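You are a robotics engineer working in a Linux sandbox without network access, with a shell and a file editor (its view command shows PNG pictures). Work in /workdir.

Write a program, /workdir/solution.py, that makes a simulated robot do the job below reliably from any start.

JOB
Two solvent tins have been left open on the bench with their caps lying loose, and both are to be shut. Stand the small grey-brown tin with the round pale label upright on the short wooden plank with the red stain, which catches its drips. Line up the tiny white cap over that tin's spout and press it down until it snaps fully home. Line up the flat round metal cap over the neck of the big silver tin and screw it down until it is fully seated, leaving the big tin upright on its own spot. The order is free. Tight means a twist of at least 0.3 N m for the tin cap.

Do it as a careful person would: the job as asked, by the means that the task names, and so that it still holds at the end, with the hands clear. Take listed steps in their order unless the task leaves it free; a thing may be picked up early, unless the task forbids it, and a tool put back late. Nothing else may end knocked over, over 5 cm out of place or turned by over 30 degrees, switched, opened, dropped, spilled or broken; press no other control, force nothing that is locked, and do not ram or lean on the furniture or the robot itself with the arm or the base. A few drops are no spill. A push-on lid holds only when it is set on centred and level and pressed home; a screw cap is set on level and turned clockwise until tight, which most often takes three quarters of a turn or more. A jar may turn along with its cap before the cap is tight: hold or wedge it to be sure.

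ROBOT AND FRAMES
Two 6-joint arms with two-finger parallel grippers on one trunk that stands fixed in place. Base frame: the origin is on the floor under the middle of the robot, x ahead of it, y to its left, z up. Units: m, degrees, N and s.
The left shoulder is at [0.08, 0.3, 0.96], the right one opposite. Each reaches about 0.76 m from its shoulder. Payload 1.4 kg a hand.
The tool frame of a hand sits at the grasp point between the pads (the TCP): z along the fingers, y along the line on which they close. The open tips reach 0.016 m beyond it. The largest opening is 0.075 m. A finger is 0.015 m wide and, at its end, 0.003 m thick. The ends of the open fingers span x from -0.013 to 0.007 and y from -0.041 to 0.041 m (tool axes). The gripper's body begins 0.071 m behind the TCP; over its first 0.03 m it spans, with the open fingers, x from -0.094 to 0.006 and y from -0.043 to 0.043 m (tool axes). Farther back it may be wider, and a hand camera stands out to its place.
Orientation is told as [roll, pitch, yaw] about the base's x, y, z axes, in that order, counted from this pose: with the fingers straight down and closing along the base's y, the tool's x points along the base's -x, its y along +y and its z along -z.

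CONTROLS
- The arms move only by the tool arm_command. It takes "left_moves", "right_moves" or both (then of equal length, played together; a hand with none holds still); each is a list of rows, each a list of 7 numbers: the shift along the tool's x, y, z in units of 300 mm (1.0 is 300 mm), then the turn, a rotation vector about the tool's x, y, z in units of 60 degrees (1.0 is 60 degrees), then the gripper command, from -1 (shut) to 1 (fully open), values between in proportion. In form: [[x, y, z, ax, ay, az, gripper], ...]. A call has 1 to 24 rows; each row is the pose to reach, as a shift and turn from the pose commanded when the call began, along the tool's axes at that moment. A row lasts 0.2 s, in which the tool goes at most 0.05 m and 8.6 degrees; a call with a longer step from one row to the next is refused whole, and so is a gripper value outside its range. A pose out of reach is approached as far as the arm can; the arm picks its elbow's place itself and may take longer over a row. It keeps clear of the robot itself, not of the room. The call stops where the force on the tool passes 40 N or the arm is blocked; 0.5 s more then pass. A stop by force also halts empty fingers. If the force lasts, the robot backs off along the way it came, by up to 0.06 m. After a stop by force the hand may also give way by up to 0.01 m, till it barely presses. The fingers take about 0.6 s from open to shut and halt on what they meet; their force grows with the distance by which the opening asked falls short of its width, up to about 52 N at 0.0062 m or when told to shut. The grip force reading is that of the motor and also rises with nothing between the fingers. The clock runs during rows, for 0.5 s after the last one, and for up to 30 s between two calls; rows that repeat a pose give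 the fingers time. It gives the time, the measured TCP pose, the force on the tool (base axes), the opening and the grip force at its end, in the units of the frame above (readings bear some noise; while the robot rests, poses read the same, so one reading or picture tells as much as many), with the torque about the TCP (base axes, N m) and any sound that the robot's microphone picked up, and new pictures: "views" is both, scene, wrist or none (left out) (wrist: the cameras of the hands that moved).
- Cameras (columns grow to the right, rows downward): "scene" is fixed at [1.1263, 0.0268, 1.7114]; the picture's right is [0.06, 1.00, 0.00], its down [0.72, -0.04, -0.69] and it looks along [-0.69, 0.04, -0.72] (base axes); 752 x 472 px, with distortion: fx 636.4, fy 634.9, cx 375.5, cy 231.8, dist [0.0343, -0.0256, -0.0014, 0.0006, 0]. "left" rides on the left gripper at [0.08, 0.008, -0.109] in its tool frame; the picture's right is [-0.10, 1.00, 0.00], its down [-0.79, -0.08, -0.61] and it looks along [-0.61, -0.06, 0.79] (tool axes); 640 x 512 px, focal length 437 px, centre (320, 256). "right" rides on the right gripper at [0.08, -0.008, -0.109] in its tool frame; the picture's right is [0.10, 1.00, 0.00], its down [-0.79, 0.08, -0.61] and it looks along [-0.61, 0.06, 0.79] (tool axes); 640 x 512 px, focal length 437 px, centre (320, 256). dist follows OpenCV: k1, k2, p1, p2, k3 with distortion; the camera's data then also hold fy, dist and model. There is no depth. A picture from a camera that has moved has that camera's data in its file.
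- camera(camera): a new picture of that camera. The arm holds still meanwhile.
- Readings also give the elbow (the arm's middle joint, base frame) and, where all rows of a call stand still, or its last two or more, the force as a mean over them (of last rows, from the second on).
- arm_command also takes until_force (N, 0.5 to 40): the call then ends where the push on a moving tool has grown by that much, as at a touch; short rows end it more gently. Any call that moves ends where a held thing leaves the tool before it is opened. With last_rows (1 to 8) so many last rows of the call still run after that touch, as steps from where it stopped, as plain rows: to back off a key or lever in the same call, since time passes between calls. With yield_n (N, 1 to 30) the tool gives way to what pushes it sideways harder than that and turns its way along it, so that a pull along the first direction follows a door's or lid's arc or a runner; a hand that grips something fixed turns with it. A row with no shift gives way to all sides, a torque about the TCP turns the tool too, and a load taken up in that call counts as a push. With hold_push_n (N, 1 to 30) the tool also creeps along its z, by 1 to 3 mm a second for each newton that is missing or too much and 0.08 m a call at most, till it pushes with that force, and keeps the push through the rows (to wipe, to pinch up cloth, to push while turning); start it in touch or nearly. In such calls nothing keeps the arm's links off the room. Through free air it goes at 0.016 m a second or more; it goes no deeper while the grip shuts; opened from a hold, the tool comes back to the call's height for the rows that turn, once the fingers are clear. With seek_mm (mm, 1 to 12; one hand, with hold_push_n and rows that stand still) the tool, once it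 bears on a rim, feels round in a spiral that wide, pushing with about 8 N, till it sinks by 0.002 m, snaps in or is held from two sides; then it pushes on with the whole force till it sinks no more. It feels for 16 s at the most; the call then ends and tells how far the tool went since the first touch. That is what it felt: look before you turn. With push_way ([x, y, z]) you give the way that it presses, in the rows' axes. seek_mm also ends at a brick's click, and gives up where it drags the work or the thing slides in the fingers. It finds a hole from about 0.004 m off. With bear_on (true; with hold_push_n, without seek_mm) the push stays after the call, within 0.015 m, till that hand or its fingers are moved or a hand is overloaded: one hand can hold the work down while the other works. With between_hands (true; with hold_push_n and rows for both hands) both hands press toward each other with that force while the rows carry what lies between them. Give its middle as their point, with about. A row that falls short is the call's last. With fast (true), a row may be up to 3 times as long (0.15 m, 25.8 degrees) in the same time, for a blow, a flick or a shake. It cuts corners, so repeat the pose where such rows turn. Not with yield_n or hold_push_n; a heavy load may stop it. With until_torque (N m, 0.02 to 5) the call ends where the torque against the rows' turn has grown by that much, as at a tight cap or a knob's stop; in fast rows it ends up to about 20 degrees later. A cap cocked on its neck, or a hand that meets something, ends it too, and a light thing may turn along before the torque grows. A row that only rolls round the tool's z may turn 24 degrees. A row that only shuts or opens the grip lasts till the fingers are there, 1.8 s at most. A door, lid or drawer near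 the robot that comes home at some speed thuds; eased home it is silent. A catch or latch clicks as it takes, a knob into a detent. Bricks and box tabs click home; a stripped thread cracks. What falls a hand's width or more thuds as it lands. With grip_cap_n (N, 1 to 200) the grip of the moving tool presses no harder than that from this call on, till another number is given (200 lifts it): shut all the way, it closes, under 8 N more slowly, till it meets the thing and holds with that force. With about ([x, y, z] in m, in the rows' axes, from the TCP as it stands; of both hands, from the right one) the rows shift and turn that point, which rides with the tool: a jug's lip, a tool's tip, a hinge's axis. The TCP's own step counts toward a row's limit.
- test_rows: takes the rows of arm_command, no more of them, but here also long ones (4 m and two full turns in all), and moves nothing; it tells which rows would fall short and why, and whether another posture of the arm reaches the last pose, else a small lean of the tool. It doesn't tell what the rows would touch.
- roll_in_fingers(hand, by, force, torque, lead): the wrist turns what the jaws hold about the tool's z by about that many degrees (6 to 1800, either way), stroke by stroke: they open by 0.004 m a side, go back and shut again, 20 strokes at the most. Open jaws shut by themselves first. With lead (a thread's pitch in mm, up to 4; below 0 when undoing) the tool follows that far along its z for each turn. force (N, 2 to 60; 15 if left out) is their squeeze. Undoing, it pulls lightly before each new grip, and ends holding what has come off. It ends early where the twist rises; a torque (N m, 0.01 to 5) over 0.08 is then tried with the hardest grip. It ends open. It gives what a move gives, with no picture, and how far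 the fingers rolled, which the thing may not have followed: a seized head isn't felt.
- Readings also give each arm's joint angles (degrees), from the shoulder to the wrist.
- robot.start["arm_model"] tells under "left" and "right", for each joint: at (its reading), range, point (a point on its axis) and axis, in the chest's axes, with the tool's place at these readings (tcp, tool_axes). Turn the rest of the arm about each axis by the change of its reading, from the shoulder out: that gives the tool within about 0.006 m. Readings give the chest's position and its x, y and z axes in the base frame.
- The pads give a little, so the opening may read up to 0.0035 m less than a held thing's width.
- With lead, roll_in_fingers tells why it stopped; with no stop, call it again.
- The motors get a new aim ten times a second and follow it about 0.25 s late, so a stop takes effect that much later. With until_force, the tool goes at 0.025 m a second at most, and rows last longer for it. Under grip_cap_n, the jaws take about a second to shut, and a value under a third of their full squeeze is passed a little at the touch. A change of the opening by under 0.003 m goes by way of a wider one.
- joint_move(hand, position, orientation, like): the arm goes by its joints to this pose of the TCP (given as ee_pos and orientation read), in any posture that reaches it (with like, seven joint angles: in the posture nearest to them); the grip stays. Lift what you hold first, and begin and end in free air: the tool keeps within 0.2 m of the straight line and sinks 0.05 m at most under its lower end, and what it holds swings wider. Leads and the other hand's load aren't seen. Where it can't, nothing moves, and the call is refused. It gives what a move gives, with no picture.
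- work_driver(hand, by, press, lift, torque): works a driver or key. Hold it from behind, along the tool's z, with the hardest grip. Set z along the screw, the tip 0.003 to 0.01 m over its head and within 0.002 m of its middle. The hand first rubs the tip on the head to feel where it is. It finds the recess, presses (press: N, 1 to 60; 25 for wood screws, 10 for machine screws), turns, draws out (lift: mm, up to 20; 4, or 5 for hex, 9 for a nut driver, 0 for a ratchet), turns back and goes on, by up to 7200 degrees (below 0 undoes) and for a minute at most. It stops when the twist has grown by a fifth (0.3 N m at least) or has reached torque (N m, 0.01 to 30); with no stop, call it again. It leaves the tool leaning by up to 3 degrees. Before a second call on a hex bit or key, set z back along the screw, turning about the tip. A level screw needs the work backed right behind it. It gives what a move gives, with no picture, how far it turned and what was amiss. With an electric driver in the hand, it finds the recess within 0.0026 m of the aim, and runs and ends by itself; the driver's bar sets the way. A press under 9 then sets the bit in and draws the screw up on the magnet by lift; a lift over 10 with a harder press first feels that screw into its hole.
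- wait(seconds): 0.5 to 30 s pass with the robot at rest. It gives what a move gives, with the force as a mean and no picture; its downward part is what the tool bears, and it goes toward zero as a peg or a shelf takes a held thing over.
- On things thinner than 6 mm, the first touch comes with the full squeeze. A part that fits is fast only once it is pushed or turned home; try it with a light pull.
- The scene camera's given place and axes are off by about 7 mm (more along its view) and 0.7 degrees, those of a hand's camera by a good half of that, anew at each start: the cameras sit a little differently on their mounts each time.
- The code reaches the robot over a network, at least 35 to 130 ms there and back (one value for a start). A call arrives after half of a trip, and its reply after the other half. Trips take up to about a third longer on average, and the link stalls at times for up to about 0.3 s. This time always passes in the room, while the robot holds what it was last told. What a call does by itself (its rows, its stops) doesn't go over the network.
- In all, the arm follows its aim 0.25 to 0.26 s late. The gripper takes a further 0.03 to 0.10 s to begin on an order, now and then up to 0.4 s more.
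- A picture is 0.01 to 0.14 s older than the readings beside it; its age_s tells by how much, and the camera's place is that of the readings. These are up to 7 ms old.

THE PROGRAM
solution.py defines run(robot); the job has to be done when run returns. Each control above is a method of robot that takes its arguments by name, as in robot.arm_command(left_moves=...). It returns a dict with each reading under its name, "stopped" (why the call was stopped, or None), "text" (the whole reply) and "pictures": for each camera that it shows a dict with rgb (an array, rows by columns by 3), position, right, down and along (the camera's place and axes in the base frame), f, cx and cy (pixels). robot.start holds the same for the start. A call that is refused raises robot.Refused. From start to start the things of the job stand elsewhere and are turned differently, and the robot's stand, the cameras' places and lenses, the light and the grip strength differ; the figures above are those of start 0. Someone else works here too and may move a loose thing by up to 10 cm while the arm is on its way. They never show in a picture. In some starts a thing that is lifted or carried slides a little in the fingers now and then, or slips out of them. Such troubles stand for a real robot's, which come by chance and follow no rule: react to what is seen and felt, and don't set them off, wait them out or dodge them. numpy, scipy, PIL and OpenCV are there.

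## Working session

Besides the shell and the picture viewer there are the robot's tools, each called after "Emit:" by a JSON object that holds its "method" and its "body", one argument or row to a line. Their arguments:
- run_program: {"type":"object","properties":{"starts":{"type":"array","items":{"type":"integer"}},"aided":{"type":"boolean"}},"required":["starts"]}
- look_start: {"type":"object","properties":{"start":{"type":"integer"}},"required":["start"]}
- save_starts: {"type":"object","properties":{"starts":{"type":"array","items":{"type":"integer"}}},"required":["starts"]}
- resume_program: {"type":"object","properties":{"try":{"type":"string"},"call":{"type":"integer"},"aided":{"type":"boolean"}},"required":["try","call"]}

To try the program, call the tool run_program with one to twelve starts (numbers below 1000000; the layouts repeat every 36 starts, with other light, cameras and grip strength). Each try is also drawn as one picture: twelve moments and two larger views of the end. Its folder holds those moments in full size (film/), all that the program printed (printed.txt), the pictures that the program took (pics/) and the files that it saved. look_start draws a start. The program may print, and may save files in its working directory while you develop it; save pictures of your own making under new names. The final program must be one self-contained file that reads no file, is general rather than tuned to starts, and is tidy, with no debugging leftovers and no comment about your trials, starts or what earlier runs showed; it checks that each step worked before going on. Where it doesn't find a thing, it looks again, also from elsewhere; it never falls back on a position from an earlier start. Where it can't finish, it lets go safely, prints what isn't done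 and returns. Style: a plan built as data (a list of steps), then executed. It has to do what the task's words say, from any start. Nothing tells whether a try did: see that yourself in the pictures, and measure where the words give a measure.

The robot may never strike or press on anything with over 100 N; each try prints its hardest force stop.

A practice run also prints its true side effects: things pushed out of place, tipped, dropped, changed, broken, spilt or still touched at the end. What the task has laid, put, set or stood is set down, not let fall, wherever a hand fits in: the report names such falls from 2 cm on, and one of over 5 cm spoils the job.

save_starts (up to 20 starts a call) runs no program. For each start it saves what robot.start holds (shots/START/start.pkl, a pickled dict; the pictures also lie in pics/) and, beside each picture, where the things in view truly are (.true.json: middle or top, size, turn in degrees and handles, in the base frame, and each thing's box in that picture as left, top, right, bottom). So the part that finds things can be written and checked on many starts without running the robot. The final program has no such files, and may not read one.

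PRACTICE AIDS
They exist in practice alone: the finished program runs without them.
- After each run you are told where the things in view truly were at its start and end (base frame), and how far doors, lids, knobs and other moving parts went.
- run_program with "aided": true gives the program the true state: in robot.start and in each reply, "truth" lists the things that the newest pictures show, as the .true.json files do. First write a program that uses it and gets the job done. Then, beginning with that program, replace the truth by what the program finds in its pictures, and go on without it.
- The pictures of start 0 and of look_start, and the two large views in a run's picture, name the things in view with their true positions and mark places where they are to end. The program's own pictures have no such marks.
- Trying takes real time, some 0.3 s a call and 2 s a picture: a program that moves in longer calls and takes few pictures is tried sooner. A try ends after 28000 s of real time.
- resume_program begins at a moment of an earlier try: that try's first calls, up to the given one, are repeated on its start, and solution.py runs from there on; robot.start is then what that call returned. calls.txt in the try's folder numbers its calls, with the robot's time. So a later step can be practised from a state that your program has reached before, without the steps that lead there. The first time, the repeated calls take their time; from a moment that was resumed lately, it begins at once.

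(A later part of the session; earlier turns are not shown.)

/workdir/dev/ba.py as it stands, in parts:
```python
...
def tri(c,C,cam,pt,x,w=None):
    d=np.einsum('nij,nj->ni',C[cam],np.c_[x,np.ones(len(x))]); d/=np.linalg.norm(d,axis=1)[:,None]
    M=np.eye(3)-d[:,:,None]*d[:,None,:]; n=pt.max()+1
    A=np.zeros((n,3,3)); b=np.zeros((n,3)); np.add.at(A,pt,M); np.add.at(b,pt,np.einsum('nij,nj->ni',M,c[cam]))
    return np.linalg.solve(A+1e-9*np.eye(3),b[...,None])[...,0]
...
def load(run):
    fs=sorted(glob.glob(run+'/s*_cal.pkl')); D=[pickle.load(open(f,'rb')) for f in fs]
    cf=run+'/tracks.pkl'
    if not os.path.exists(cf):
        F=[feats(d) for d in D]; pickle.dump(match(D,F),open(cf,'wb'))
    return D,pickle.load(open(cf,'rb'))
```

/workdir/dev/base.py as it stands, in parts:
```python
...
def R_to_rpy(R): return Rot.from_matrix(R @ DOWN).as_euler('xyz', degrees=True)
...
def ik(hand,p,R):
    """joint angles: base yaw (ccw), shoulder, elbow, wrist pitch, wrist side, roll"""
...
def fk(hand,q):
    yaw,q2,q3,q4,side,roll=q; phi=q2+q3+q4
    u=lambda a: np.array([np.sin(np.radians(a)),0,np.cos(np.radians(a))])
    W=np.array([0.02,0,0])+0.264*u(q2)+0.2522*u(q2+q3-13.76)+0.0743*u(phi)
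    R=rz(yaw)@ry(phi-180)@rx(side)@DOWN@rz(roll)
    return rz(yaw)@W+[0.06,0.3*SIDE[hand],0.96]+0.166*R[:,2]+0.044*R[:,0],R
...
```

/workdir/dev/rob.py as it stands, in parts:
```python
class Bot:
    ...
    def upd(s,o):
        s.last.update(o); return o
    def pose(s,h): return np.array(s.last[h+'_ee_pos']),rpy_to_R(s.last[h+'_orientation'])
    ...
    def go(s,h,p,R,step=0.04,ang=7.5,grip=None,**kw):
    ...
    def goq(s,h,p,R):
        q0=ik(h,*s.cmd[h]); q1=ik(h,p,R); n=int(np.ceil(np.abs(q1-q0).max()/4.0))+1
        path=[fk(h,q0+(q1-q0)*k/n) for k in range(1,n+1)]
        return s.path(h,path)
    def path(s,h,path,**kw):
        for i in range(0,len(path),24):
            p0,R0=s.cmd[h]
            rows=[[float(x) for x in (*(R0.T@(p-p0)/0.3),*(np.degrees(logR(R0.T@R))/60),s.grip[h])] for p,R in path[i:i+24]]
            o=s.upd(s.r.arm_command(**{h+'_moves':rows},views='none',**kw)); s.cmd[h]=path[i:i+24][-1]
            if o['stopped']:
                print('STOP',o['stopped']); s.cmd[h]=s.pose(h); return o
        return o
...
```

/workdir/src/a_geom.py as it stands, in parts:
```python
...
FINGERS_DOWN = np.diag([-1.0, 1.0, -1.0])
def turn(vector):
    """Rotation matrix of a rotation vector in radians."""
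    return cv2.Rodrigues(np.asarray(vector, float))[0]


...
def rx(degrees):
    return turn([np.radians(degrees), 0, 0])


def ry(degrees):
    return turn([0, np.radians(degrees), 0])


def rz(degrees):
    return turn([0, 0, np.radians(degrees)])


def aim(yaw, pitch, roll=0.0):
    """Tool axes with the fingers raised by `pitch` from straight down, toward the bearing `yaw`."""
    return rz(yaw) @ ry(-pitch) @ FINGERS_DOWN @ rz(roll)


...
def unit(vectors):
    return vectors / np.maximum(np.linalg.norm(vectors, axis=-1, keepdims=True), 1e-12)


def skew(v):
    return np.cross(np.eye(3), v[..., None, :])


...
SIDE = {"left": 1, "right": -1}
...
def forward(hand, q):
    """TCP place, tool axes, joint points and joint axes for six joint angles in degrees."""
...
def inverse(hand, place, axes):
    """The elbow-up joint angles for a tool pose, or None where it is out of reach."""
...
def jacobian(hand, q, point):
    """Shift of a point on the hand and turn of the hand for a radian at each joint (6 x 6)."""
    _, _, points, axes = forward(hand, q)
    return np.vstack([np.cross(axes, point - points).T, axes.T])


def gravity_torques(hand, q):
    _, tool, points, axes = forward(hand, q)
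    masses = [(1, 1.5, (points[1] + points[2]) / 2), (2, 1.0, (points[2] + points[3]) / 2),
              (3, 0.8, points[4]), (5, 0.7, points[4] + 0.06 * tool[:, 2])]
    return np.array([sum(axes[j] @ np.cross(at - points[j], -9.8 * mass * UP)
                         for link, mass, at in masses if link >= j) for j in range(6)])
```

```bash
cd /workdir && cat > dev/e4.py <<'E'
def run(robot):
    np.set_printoptions(precision=2,suppress=True,linewidth=200)
    b=Bot(robot); h='right'; log=[]
    p,R=b.pose(h); b.go(h,p+[-0.02,0,0.12],R)
    def rep(tag):
        q=ik(h,*b.pose(h)); qc=ik(h,*b.cmd[h]); print(f"{b.last['t']:.1f}",tag,'err',qc-q,'lag',round(np.linalg.norm(b.pose(h)[0]-b.cmd[h][0])*1000),'dp',(b.pose(h)[0]-p)*1000,'pitch',b.last[h+'_orientation'][1],'F',b.last[h+'_contact_force'],b.last[h+'_wrist_torque'],b.last['stopped'])
    K=np.array([80,80,80,10,10,10.])
    for mode,th in (('plain',50),('plain',30),('hold',50)):
        p,R=np.array([0.56,-0.36,0.98]),aim(0,th)
        b.upd(robot.joint_move(hand=h,position=list(p),orientation=list(R_to_rpy(R)))); b.cmd[h]=(p,R)
        p=np.array([0.56,-0.36,0.913]); b.go(h,p+[0,0,0.02],R,grip=-1); b.go(h,p,R); q0=ik(h,p,R); J=jacobian(h,q0,p+[0.007,0,-0.011])
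        for f in [4,8,9,10,11,12,13,14,15,16,18,20,22,25]:
            qc=q0+np.degrees(J.T@np.r_[0,0,-f,0,0,0]/K)
            if mode=='plain': o=b.goq(h,*fk(h,qc))
            else: o=b.path(h,[fk(h,qc)],hold_push_n=f,push_way=list(b.cmd[h][1].T@[0,0,-1.]),bear_on=True)
            rep(f'{mode} {f}')
            if o['stopped']: break
        else: b.goq(h,p,R)
        b.go(h,b.cmd[h][0]+[0,0,0.05],b.cmd[h][1])
E
cat dev/base.py src/a_geom.py dev/rob.py dev/e4.py > solution.py
```

```text
(no output)
```

Emit:
{"method": "run_program", "body": {
  "starts": [0],
  "aided": true
}}

```text
start 0: the program ran to its end; ended at 46 s after 43 calls; force stops 0; side effects: none; picture: runs/008_start0/film.png
truly, at the start (base frame, m): naphtha tin middle [0.62, 0.08, 0.962], turned -90.0 degrees; finish test plank middle [0.666, 0.246, 0.91], turned -102.0 degrees; thinner tin middle [0.64, -0.12, 0.993], turned -90.0 degrees; spout cap middle [0.57, 0.15, 0.908], turned -90.0 degrees; tin cap middle [0.58, -0.02, 0.906], turned -90.0 degrees; nine volt battery middle [0.81, 0.235, 0.924], turned -90.0 degrees; spare pickup middle [0.83, 0.3, 0.908], turned -82.0 degrees; grimy bridge cover middle [0.825, 0.4, 0.908], turned -78.0 degrees
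truly, at the end (base frame, m): naphtha tin middle [0.62, 0.08, 0.962], turned -90.0 degrees; finish test plank middle [0.666, 0.246, 0.91], turned -102.0 degrees; thinner tin middle [0.64, -0.12, 0.993], turned -90.0 degrees; spout cap middle [0.57, 0.15, 0.908], turned -90.0 degrees; iron cord middle [0.855, -0.329, 0.906]; tin cap middle [0.58, -0.02, 0.906], turned -90.0 degrees; solder spool middle [0.82, -0.13, 0.917], turned -150.0 degrees; blue pen middle [0.879, -0.61, 0.905], turned -91.0 degrees; nine volt battery middle [0.81, 0.235, 0.924], turned -90.0 degrees; brass wool pot middle [0.92, -0.14, 0.913], turned -90.0 degrees; wiring block middle [0.83, -0.035, 0.916], turned -90.0 degrees; spare pickup middle [0.83, 0.3, 0.908], turned -82.0 degrees; grimy bridge cover middle [0.825, 0.4, 0.908], turned -78.0 degrees
3.1] [0.07, 0.04, 0.01] None
23.8 plain 13 err [ 0.1   4.96  3.09  6.25 -0.39 -0.08] lag 78 dp [-1.4 -0.8  2.5] pitch -30.0 F [1.0, 0.1, 14.1] [0.05, 0.05, 0.0] None
25.0 plain 14 err [ 0.13  5.43  2.97  6.9  -0.42 -0.06] lag 82 dp [-2.4 -0.9  1.6] pitch -29.9 F [-5.1, 0.5, 12.9] [0.03, -0.11, 0.01] None
26.0 plain 15 err [ 0.12  5.61  3.5   7.09 -0.43 -0.05] lag 88 dp [-2.5 -0.9  1.4] pitch -29.7 F [-3.5, -0.7, 13.6] [0.02, -0.03, -0.05] None
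27.2 plain 16 err [ 0.25  5.98  3.72  7.6  -0.53 -0.11] lag 93 dp [-2.7 -1.8  1.4] pitch -29.7 F [-4.3, 1.2, 15.0] [-0.05, -0.07, -0.09] None
28.3 plain 18 err [ 0.17  6.67  4.15  8.58 -0.6  -0.08] lag 104 dp [-3.  -1.1  0.9] pitch -29.6 F [-2.3, 0.3, 17.4] [-0.03, -0.06, 0.01] None
29.3 plain 20 err [ 0.1   7.28  4.36  9.57 -0.59 -0.12] lag 112 dp [-4.4 -0.5 -1.5] pitch -29.2 F [0.8, 0.7, 20.1] [-0.01, -0.04, 0.02] None
30.3 plain 22 err [ 0.12  7.82  5.05 10.34 -0.64 -0.09] lag 122 dp [-4.6 -0.7 -2. ] pitch -29.0 F [-0.6, -0.4, 22.1] [0.06, -0.09, 0.0] None
31.4 plain 25 err [ 0.18  8.45  5.69 11.87 -0.67 -0.1 ] lag 135 dp [-5.4 -1.3 -6. ] pitch -28.5 F [-1.8, -0.7, 23.6] [0.02, -0.19, -0.01] None
38.1 hold 4 err [-0.08  1.85  1.26  3.33 -0.07  0.24] lag 38 dp [-0.1  0.1  3.7] pitch -50.2 F [-5.2, 1.5, 6.4] [-0.03, -0.06, -0.03] None
39.0 hold 8 err [-0.04  3.22  2.22  7.04 -0.19  0.1 ] lag 70 dp [-1.  -0.4  2.3] pitch -50.0 F [-0.6, -0.9, 11.1] [-0.04, 0.06, 0.0] None
39.9 hold 9 err [-0.18  3.53  2.6   7.79 -0.28  0.15] lag 78 dp [-0.9  0.9  2.2] pitch -49.9 F [-0.8, -0.3, 11.8] [0.01, -0.01, 0.11] None
40.8 hold 10 err [-0.08  3.93  2.72  8.84 -0.34  0.15] lag 86 dp [-1.4  0.1  1.8] pitch -49.9 F [-2.4, -0.1, 13.1] [0.01, -0.01, 0.02] None
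41.6 hold 11 err [ 0.07  4.24  2.95  9.73 -0.58  0.07] lag 93 dp [-1.9 -0.6  1.1] pitch -49.8 F [-2.9, 0.2, 12.8] [-0.02, 0.01, -0.02] None
42.5 hold 12 err [-0.09  4.56  3.23 10.49 -0.54  0.12] lag 100 dp [-2.3  0.6  0.4] pitch -49.6 F [-2.2, 0.4, 14.3] [-0.02, -0.03, 0.01] None
43.5 hold 13 err [-0.06  4.89  3.47 11.37 -0.74  0.08] lag 108 dp [-2.7  0.8 -0.2] pitch -49.5 F [-5.6, 0.5, 13.9] [-0.04, -0.12, -0.02] None
STOP stopped in row 1 (right hand): the arm was blocked (hand on something outside); the commanded pose is now the measured one
44.8 hold 14 err [0. 0. 0. 0. 0. 0.] lag 0 dp [ 5.6 -0.4  9.5] pitch -52.4 F [-0.1, 0.2, 0.6] [0.0, -0.15, 0.03] stopped in row 1 (right hand): the arm was blocked (hand on something outside); the commanded pose is now the measured one
```

```bash
cd /workdir && cat runs/008_start0/printed.txt | grep -v '^left\|^chest' | cut -c1-200
```

```text
5.7 plain 4 err [-0.16  1.87  1.2   3.59  0.11 -0.28] lag 38 dp [0.5 0.6 4.1] pitch -50.4 F [2.3, -0.3, 5.6] [-0.04, 0.11, -0.01] None
6.7 plain 8 err [-0.04  3.17  2.29  7.2  -0.38 -0.11] lag 71 dp [-0.1  0.2  2.8] pitch -50.2 F [2.5, 0.3, 10.2] [0.01, 0.01, -0.05] None
7.7 plain 9 err [-0.09  3.52  2.42  8.29 -0.32 -0.21] lag 78 dp [-0.3  0.4  2.2] pitch -50.2 F [-0.9, 0.5, 9.9] [-0.02, -0.05, -0.11] None
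8.8 plain 10 err [-0.08  3.87  2.68  9.03 -0.36 -0.18] lag 86 dp [-1.   0.4  1.6] pitch -50.0 F [-2.3, 0.4, 10.0] [-0.06, -0.06, -0.03] None
9.8 plain 11 err [-0.07  4.19  3.02  9.72 -0.49 -0.09] lag 93 dp [-1.5  0.5  1.1] pitch -49.8 F [-0.2, -0.2, 11.5] [-0.01, -0.1, 0.0] None
10.8 plain 12 err [-0.11  4.43  3.43 10.44 -0.5  -0.09] lag 101 dp [-1.6  0.7  0.4] pitch -49.6 F [-3.4, 1.3, 11.5] [-0.01, -0.12, -0.02] None
STOP stopped in row 2 (right hand): the arm was blocked (hand on something outside); the commanded pose is now the measured one
12.4 plain 13 err [0. 0. 0. 0. 0. 0.] lag 0 dp [4.6 0.7 8.3] pitch -51.7 F [0.8, 0.7, 0.8] [0.0, -0.11, 0.04] stopped in row 2 (right hand): the arm was blocked (hand on something outside); the comman
17.6 plain 4 err [ 0.12  1.87  1.2   1.71 -0.39 -0.18] lag 28 dp [ 0.1 -0.2  4.8] pitch -30.4 F [-4.9, 0.4, 3.2] [0.02, 0.02, 0.01] None
18.7 plain 8 err [ 0.18  3.31  1.97  3.8  -0.44 -0.12] lag 51 dp [-0.6 -0.9  4.1] pitch -30.3 F [1.6, -1.2, 9.0] [0.06, 0.04, 0.0] None
19.7 plain 9 err [ 0.18  3.68  2.12  4.38 -0.48 -0.12] lag 57 dp [-0.7 -0.9  3.8] pitch -30.3 F [0.7, -0.2, 10.6] [0.08, 0.03, -0.01] None
20.7 plain 10 err [ 0.28  3.92  2.46  4.81 -0.45 -0.03] lag 62 dp [-0.8 -2.   3.3] pitch -30.2 F [-3.5, 0.8, 11.0] [-0.02, -0.06, -0.06] None
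21.8 plain 11 err [ 0.14  4.32  2.63  5.36 -0.31 -0.15] lag 68 dp [-0.8 -1.2  3.3] pitch -30.2 F [0.7, -1.1, 13.6] [0.03, 0.03, 0.0] None
22.8 plain 12 err [ 0.1   4.6   2.95  5.76 -0.37 -0.09] lag 73 dp [-0.9 -0.8  3. ] pitch -30.1 F [0.2, -0.2, 13.1] [0.07, 0.04, 0.01] None
23.8 plain 13 err [ 0.1   4.96  3.09  6.25 -0.39 -0.08] lag 78 dp [-1.4 -0.8  2.5] pitch -30.0 F [1.0, 0.1, 14.1] [0.05, 0.05, 0.0] None
25.0 plain 14 err [ 0.13  5.43  2.97  6.9  -0.42 -0.06] lag 82 dp [-2.4 -0.9  1.6] pitch -29.9 F [-5.1, 0.5, 12.9] [0.03, -0.11, 0.01] None
26.0 plain 15 err [ 0.12  5.61  3.5   7.09 -0.43 -0.05] lag 88 dp [-2.5 -0.9  1.4] pitch -29.7 F [-3.5, -0.7, 13.6] [0.02, -0.03, -0.05] None
27.2 plain 16 err [ 0.25  5.98  3.72  7.6  -0.53 -0.11] lag 93 dp [-2.7 -1.8  1.4] pitch -29.7 F [-4.3, 1.2, 15.0] [-0.05, -0.07, -0.09] None
28.3 plain 18 err [ 0.17  6.67  4.15  8.58 -0.6  -0.08] lag 104 dp [-3.  -1.1  0.9] pitch -29.6 F [-2.3, 0.3, 17.4] [-0.03, -0.06, 0.01] None
29.3 plain 20 err [ 0.1   7.28  4.36  9.57 -0.59 -0.12] lag 112 dp [-4.4 -0.5 -1.5] pitch -29.2 F [0.8, 0.7, 20.1] [-0.01, -0.04, 0.02] None
30.3 plain 22 err [ 0.12  7.82  5.05 10.34 -0.64 -0.09] lag 122 dp [-4.6 -0.7 -2. ] pitch -29.0 F [-0.6, -0.4, 22.1] [0.06, -0.09, 0.0] None
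31.4 plain 25 err [ 0.18  8.45  5.69 11.87 -0.67 -0.1 ] lag 135 dp [-5.4 -1.3 -6. ] pitch -28.5 F [-1.8, -0.7, 23.6] [0.02, -0.19, -0.01] None
38.1 hold 4 err [-0.08  1.85  1.26  3.33 -0.07  0.24] lag 38 dp [-0.1  0.1  3.7] pitch -50.2 F [-5.2, 1.5, 6.4] [-0.03, -0.06, -0.03] None
39.0 hold 8 err [-0.04  3.22  2.22  7.04 -0.19  0.1 ] lag 70 dp [-1.  -0.4  2.3] pitch -50.0 F [-0.6, -0.9, 11.1] [-0.04, 0.06, 0.0] None
39.9 hold 9 err [-0.18  3.53  2.6   7.79 -0.28  0.15] lag 78 dp [-0.9  0.9  2.2] pitch -49.9 F [-0.8, -0.3, 11.8] [0.01, -0.01, 0.11] None
40.8 hold 10 err [-0.08  3.93  2.72  8.84 -0.34  0.15] lag 86 dp [-1.4  0.1  1.8] pitch -49.9 F [-2.4, -0.1, 13.1] [0.01, -0.01, 0.02] None
41.6 hold 11 err [ 0.07  4.24  2.95  9.73 -0.58  0.07] lag 93 dp [-1.9 -0.6  1.1] pitch -49.8 F [-2.9, 0.2, 12.8] [-0.02, 0.01, -0.02] None
42.5 hold 12 err [-0.09  4.56  3.23 10.49 -0.54  0.12] lag 100 dp [-2.3  0.6  0.4] pitch -49.6 F [-2.2, 0.4, 14.3] [-0.02, -0.03, 0.01] None
43.5 hold 13 err [-0.06  4.89  3.47 11.37 -0.74  0.08] lag 108 dp [-2.7  0.8 -0.2] pitch -49.5 F [-5.6, 0.5, 13.9] [-0.04, -0.12, -0.02] None
STOP stopped in row 1 (right hand): the arm was blocked (hand on something outside); the commanded pose is now the measured one
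44.8 hold 14 err [0. 0. 0. 0. 0. 0.] lag 0 dp [ 5.6 -0.4  9.5] pitch -52.4 F [-0.1, 0.2, 0.6] [0.0, -0.15, 0.03] stopped in row 1 (right hand): the arm was blocked (hand on something outside); the com
```

```bash
cd /workdir
cat > src/b_calib.py <<'E'


# ---------------------------------------------------------------- self-calibration

CAMERA_PLACE = {"left": np.array([0.080, 0.0076, -0.109]), "right": np.array([0.0805, -0.008, -0.109])}
CAMERA_AXES = {hand: Rotation.from_matrix(np.array([[-0.10 * s, 1.0, 0.0], [-0.787, -0.079 * s, -0.612],
                                                    [-0.609, -0.061 * s, 0.790]]).T).as_matrix()
               for hand, s in SIDE.items()}
FLEX = np.array([0.0, 0.043, 0.04, 0.25, 0.85, 0.0])  # degrees per N m of the arm's own weight
BACKLASH = np.array([0.14, 0.02, 0.01, 0.01, 0.07, 0.04])
# Expected size of each unknown of an arm: joint offsets (degrees), camera shift (mm), camera turn (degrees).
ERROR_SPREAD = np.array([1.5, 0.6, 0.8, 2.5, 2.0, 2.5, 3.0, 3.0, 3.0, 0.3, 0.3, 0.3])
JITTER = np.array([0.0004] * 3 + [0.0012] * 3)  # what is left over in a single picture (m, radians)
BENCH_REGION = ((0.35, 0.85), (-0.55, 0.55))


def finger_mask(opening):
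    """Outlines, in the camera's half of the tool frame, of the parts of the own gripper that hide the room."""
    half = opening / 2
    finger = np.array([[0.008, -0.0005, 0.018], [0.008, 0.005, 0.018], [-0.014, -0.0005, 0.018],
                       [-0.014, 0.005, 0.018], [0.008, 0.03, -0.065], [0.008, -0.0005, -0.065],
                       [-0.09, 0.03, -0.065], [-0.09, -0.0005, -0.065]])
    body = np.array([[x, y, z] for x in (-0.095, 0.007) for y in (-0.06, 0.06) for z in (-0.064, -0.08)])
    return [(finger + [0, half, 0]) * [1, side, 1] for side in (-1, 1)] + [body]


class Calibration:
    """Errors of the joint readings and camera mounts, found from how the room shifts between pictures."""

    def __init__(self):
        self.errors = {hand: np.zeros(12) for hand in SIDE}
        self.bench = None
        self.landmarks = np.zeros((0, 3))
        self.descriptors = np.zeros((0, 128), np.float32)

    def joint_error(self, hand, q, slack):
        return self.errors[hand][:6] + FLEX * gravity_torques(hand, q) - BACKLASH * slack

    def mount(self, hand):
        errors = self.errors[hand]
        return CAMERA_PLACE[hand] + errors[6:9] / 1000, turn(np.radians(errors[9:])) @ CAMERA_AXES[hand]

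    def place_view(self, view, nudge=np.zeros(6)):
        """Set the camera and tool poses of a picture; returns how they change with the arm's unknowns."""
        q = view.q + self.joint_error(view.hand, view.q, view.slack)
        place, axes = forward(view.hand, q)[:2]
        offset, mount_axes = self.mount(view.hand)
        view.eye = place + axes @ offset + nudge[:3]
        view.tool_axes = turn(nudge[3:]) @ axes
        view.axes = view.tool_axes @ mount_axes
        view.tcp = view.eye - view.tool_axes @ offset
        return np.hstack([np.radians(jacobian(view.hand, q, view.eye)), block_diag(axes / 1000, np.radians(axes))])

    def fit(self, views):
        """Bundle adjustment over all the pictures, with the bench top held level."""
        seen_in, track, rays, descriptors = match_views(views)
        count = len(views)
        if len(track) < 30 * count:
            return False
        spread = np.r_[ERROR_SPREAD, ERROR_SPREAD, np.tile(JITTER, count), 0.02]
        unknowns = np.zeros(len(spread))
        points, level = None, None
        for step in range(16):
            self.errors = {"left": unknowns[:12], "right": unknowns[12:24]}
            chain = np.hstack([np.zeros((6 * count, 24)), np.eye(6 * count), np.zeros((6 * count, 1))])
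            for i, view in enumerate(views):
                first = 0 if view.hand == "left" else 12
                chain[6 * i:6 * i + 6, first:first + 12] = self.place_view(view, unknowns[24 + 6 * i:30 + 6 * i])
            eyes = np.array([view.eye for view in views])[seen_in]
            axes = np.array([view.axes for view in views])[seen_in]
            if step in (0, 3, 6):
                points = triangulate(eyes, np.einsum("nij,nj->ni", axes, np.c_[rays, np.ones(len(rays))]), track)
            miss, by_point, by_camera = reproject(points[track], eyes, axes, rays)
            weight = 4 / (1 + (miss ** 2).sum(1) / max(0.7, 30 * 0.5 ** step) ** 2)
            by_unknown = by_camera @ chain.reshape(count, 6, -1)[seen_in]
            gather = coo_matrix((weight, (track, np.arange(len(track))))).tocsr()
            turned = by_point.transpose(0, 2, 1)
            own = (gather @ (turned @ by_point).reshape(-1, 9)).reshape(-1, 3, 3) + 10 * np.eye(3)
            pull = gather @ np.einsum("nij,nj->ni", turned, miss)
            cross = (gather @ (turned @ by_unknown).reshape(len(track), -1)).reshape(len(points), 3, -1)
            flat = (by_unknown * np.sqrt(weight)[:, None, None]).reshape(-1, len(spread))
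            normal = flat.T @ flat + np.diag(spread ** -2)
            slope = flat.T @ (miss * np.sqrt(weight)[:, None]).ravel() + unknowns / spread ** 2
            if step >= 9:
                near = in_region(points, BENCH_REGION)
                level = densest(points[near, 2]) if level is None else level
                height = points[:, 2] - level - unknowns[-1]
                hold = near / 0.002 ** 2 / (1 + (height / 0.0015) ** 2) ** 2
                own[:, 2, 2] += hold
                pull[:, 2] += hold * height
                cross[:, 2, -1] -= hold
                normal[-1, -1] += hold.sum()
                slope[-1] -= hold @ height
            own = np.linalg.inv(own)
            reduced = (own @ cross).reshape(-1, len(spread))
            change = -np.linalg.solve(normal - cross.reshape(-1, len(spread)).T @ reduced,
                                      slope - reduced.T @ pull.ravel())
            unknowns = unknowns + change
            points = points - np.einsum("nij,nj->ni", own, pull + cross @ change)
        good = np.linalg.norm(miss, axis=1) < 1.0
        good &= (np.bincount(track, good)[track] >= 3) & (np.trace(own, axis1=1, axis2=2)[track] < 0.01 ** 2)
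        self.bench = level + unknowns[-1]
        self.landmarks, self.descriptors = points[track[good]], descriptors[good]
        return good.sum() > 20 * count

    def register(self, view):
        """Place a new picture by the joint readings, then trim its pose to the landmarks that it shows."""
        self.place_view(view)
        if not len(self.landmarks):
            return
        rays, descriptors = view.features()
        pixels, depth = view.project(self.landmarks)
        visible = np.where((depth > 0.08) & view.shows(pixels))[0]
        if len(visible) < 20 or len(rays) < 20:
            return
        likeness = descriptors @ self.descriptors[visible].T
        best = visible[likeness.argmax(1)]
        sure = (likeness.max(1) > 0.9) & (np.linalg.norm(pixels[best] - view.centre - rays * view.f, axis=1) < 12)
        points, rays, nudge = self.landmarks[best[sure]], rays[sure], np.zeros(6)
        spread = JITTER * [2, 2, 2, 3, 3, 3]
        for scale in (6, 3, 1.5, 1, 1) if len(points) >= 12 else ():
            miss, _, by_camera = reproject(points, view.eye[None], view.axes[None], rays)
            weight = 1 / (1 + (miss ** 2).sum(1) / scale ** 2) ** 2
            normal = np.einsum("n,nij,nik->jk", weight, by_camera, by_camera) + np.diag(spread ** -2)
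            nudge -= np.linalg.solve(normal, np.einsum("n,nij,ni->j", weight, by_camera, miss) + nudge / spread ** 2)
            self.place_view(view, nudge)


def in_region(points, region):
    (x0, x1), (y0, y1) = region
    return (points[:, 0] > x0) & (points[:, 0] < x1) & (points[:, 1] > y0) & (points[:, 1] < y1)


def densest(values, width=0.004):
    values = np.sort(values)
    start = np.argmax(np.searchsorted(values, values + width) - np.arange(len(values)))
    return values[start] + width / 2


def triangulate(eyes, directions, track):
    directions = unit(directions)
    across = np.eye(3) - directions[:, :, None] * directions[:, None, :]
    normal, right = np.zeros((track.max() + 1, 3, 3)), np.zeros((track.max() + 1, 3, 1))
    np.add.at(normal, track, across)
    np.add.at(right, track, across @ eyes[:, :, None])
    return np.linalg.solve(normal + 1e-9 * np.eye(3), right)[:, :, 0]


def reproject(points, eyes, axes, rays, focal=437.0):
    """Pixel error of each sighting, and its change with the point and with the camera's shift and turn."""
    sight = points - eyes
    local = (sight[:, None, :] @ axes)[:, 0]
    depth = np.maximum(local[:, 2:], 0.05)
    lens = np.concatenate([np.tile(np.eye(2), (len(local), 1, 1)), -(local[:, :2] / depth)[:, :, None]], axis=2)
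    by_point = (focal / depth)[:, :, None] * lens @ axes.transpose(0, 2, 1)
    return (local[:, :2] / depth - rays) * focal, by_point, np.concatenate([-by_point, by_point @ skew(sight)], axis=2)


def match_views(views):
    """Features seen in three or more pictures: picture number, track number, ray and descriptor of each sighting."""
    features = [view.features() for view in views]
    first = np.cumsum([0] + [len(rays) for rays, _ in features])
    links = [np.zeros((0, 2), int)]
    for i, (rays, descriptors) in enumerate(features):
        for j, (other_rays, other_descriptors) in enumerate(features[:i]):
            if views[i].axes[:, 2] @ views[j].axes[:, 2] < 0.45 or min(len(rays), len(other_rays)) < 20:
                continue
            likeness = descriptors @ other_descriptors.T
            rows, best = np.arange(len(rays)), likeness.argmax(1)
            top = likeness[rows, best]
            mutual = likeness.max(0)[best] <= top
            likeness[rows, best] = 0
            sure = np.where(mutual & (1 - top < 0.64 * (1 - likeness.max(1))))[0]
            if len(sure) < 15:
                continue
            agree = cv2.findEssentialMat(rays[sure], other_rays[best[sure]], np.eye(3),
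                                         cv2.USAC_FAST, 0.999, 1 / views[i].f)[1]
            if agree is not None and np.count_nonzero(agree) >= 15:
                sure = sure[agree.ravel() > 0]
                links.append(np.c_[first[i] + sure, first[j] + best[sure]])
    links = np.vstack(links)
    label = connected_components(coo_matrix((np.ones(len(links)), links.T), (first[-1],) * 2), False)[1]
    seen_in = np.repeat(np.arange(len(views)), np.diff(first))
    sightings = np.bincount(label)
    pictures = np.bincount(np.unique(np.c_[label, seen_in], axis=0)[:, 0])
    keep = ((sightings >= 3) & (sightings == pictures))[label]
    return (seen_in[keep], np.unique(label[keep], return_inverse=True)[1],
            np.vstack([rays for rays, _ in features])[keep], np.vstack([d for _, d in features])[keep])
E
cat > src/c_view.py <<'E'


# ---------------------------------------------------------------- pictures

class View:
    """A picture of a hand's camera with the readings that place it."""

    def __init__(self, hand, picture, q, slack, opening):
        self.hand, self.q, self.slack, self.opening = hand, q, slack, opening
        self.rgb = np.ascontiguousarray(picture["rgb"], np.uint8)
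        self.f = picture["f"]
        self.centre = np.array([picture["cx"], picture["cy"]]) - 0.5
        self.eye = self.axes = self.tcp = self.tool_axes = None
        self.free = np.ones(self.rgb.shape[:2], np.uint8)
        for part in finger_mask(opening):
            local = (part - CAMERA_PLACE[hand]) @ CAMERA_AXES[hand]
            cv2.fillConvexPoly(self.free, cv2.convexHull(np.int32(local[:, :2] / local[:, 2:] * self.f + self.centre)), 0)
        self._features = None

    def project(self, points):
        local = (points - self.eye) @ self.axes
        return local[..., :2] / np.maximum(local[..., 2:], 1e-3) * self.f + self.centre, local[..., 2]

    def shows(self, pixels):
        height, width = self.free.shape
        return (pixels[..., 0] > 2) & (pixels[..., 0] < width - 3) & (pixels[..., 1] > 2) & (pixels[..., 1] < height - 3)

    def features(self):
        if self._features is None:
            grey = cv2.cvtColor(self.rgb, cv2.COLOR_RGB2GRAY)
            clear = cv2.erode(self.free, np.ones((25, 25), np.uint8))
            spots, descriptors = cv2.SIFT_create(1400, contrastThreshold=0.02).detectAndCompute(grey, clear)
            if descriptors is None:
                descriptors = np.zeros((0, 128), np.float32)
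            rays = (np.array([spot.pt for spot in spots]).reshape(-1, 2) - 0.25 - self.centre) / self.f
            self._features = rays, np.sqrt(descriptors / np.maximum(descriptors.sum(1, keepdims=True), 1))
        return self._features
E
cat > dev/t8.py <<'E'
import glob,pickle,time,sys
for f in 'a_geom b_calib c_view'.split(): exec(open(f'/workdir/src/{f}.py').read())
np.set_printoptions(precision=2,suppress=True,linewidth=200)
def rpy_to_R(o): return rz(o[2])@ry(o[1])@rx(o[0])@FINGERS_DOWN
def mk(d,prev=None):
    h=d['cam']; q=inverse(h,np.array(d[h+'_ee_pos']),rpy_to_R(d[h+'_orientation']))
    return View(h,d['pic'],q,np.tanh((inverse(h,*d['cmd'][h])-q)/0.1),d[h+'_grip_width'])
ims=[]
for f in ['runs/005_start0/s049_right_side.pkl','runs/005_start0/s051_right_shut.pkl','runs/005_start0/s048_left_side.pkl']:
    v=mk(pickle.load(open(f,'rb'))); im=v.rgb[:,:,::-1].copy(); im=np.uint8(255*(im/255)**0.5); cv2.drawContours(im,cv2.findContours(v.free,1,1)[0],-1,(0,255,0)); ims.append(im[::-1,::-1])
cv2.imwrite('pics/a.png',np.hstack(ims))
for run in ('runs/005_start0','runs/005_start26'):
    D=[pickle.load(open(f,'rb')) for f in sorted(glob.glob(run+'/s*_cal.pkl'))]
    for sel in (D[0::3],D[1::3]):
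        V=[mk(d) for d in sel]; c=Calibration(); t=time.time()
        for v in V: c.place_view(v); v.features()
        t1=time.time(); ok=c.fit(V); print(ok,len(V),t1-t,time.time()-t1,c.bench,len(c.landmarks)); print(c.errors['left'],c.errors['right'],sep='\n')
E
python3 dev/t8.py
```

```text
True 16 6.754275798797607 9.701171398162842 0.8956590042366234 1235
[-1.   -0.17 -0.1  -2.78 -0.67  0.22 -2.04  3.42 -1.75 -0.14  0.45 -0.07]
[-1.28 -0.16  0.02  0.73 -0.21  0.28 -2.24  0.5   3.41  0.26  0.   -0.  ]
True 15 2.380014419555664 9.101005554199219 0.8968174233527465 662
[-1.09 -0.46  0.02 -2.65 -0.71  0.04 -2.99  3.78 -1.27 -0.25  0.35 -0.09]
[-1.27 -0.13 -0.37  1.1  -0.27  0.11 -3.39  1.3   2.29  0.24  0.01 -0.02]
True 16 5.047384023666382 9.363300561904907 0.8949693677801213 739
[-0.54  0.22 -0.22 -0.77  0.54  2.46  0.26 -0.43  0.94  0.12  0.04  0.04]
[ 0.26 -0.08 -0.18 -1.31 -1.25  3.16 -4.68  2.08  3.6  -0.14  0.03  0.01]
True 15 3.0200860500335693 6.94596791267395 0.8951266062138503 387
[ 0.03  0.25 -0.3  -0.77  0.59  2.61  1.02 -0.62  0.65  0.15  0.02  0.05]
[ 0.86  0.32 -0.26 -1.75 -1.14  3.01 -5.75  0.52  6.01 -0.12 -0.01  0.04]
```

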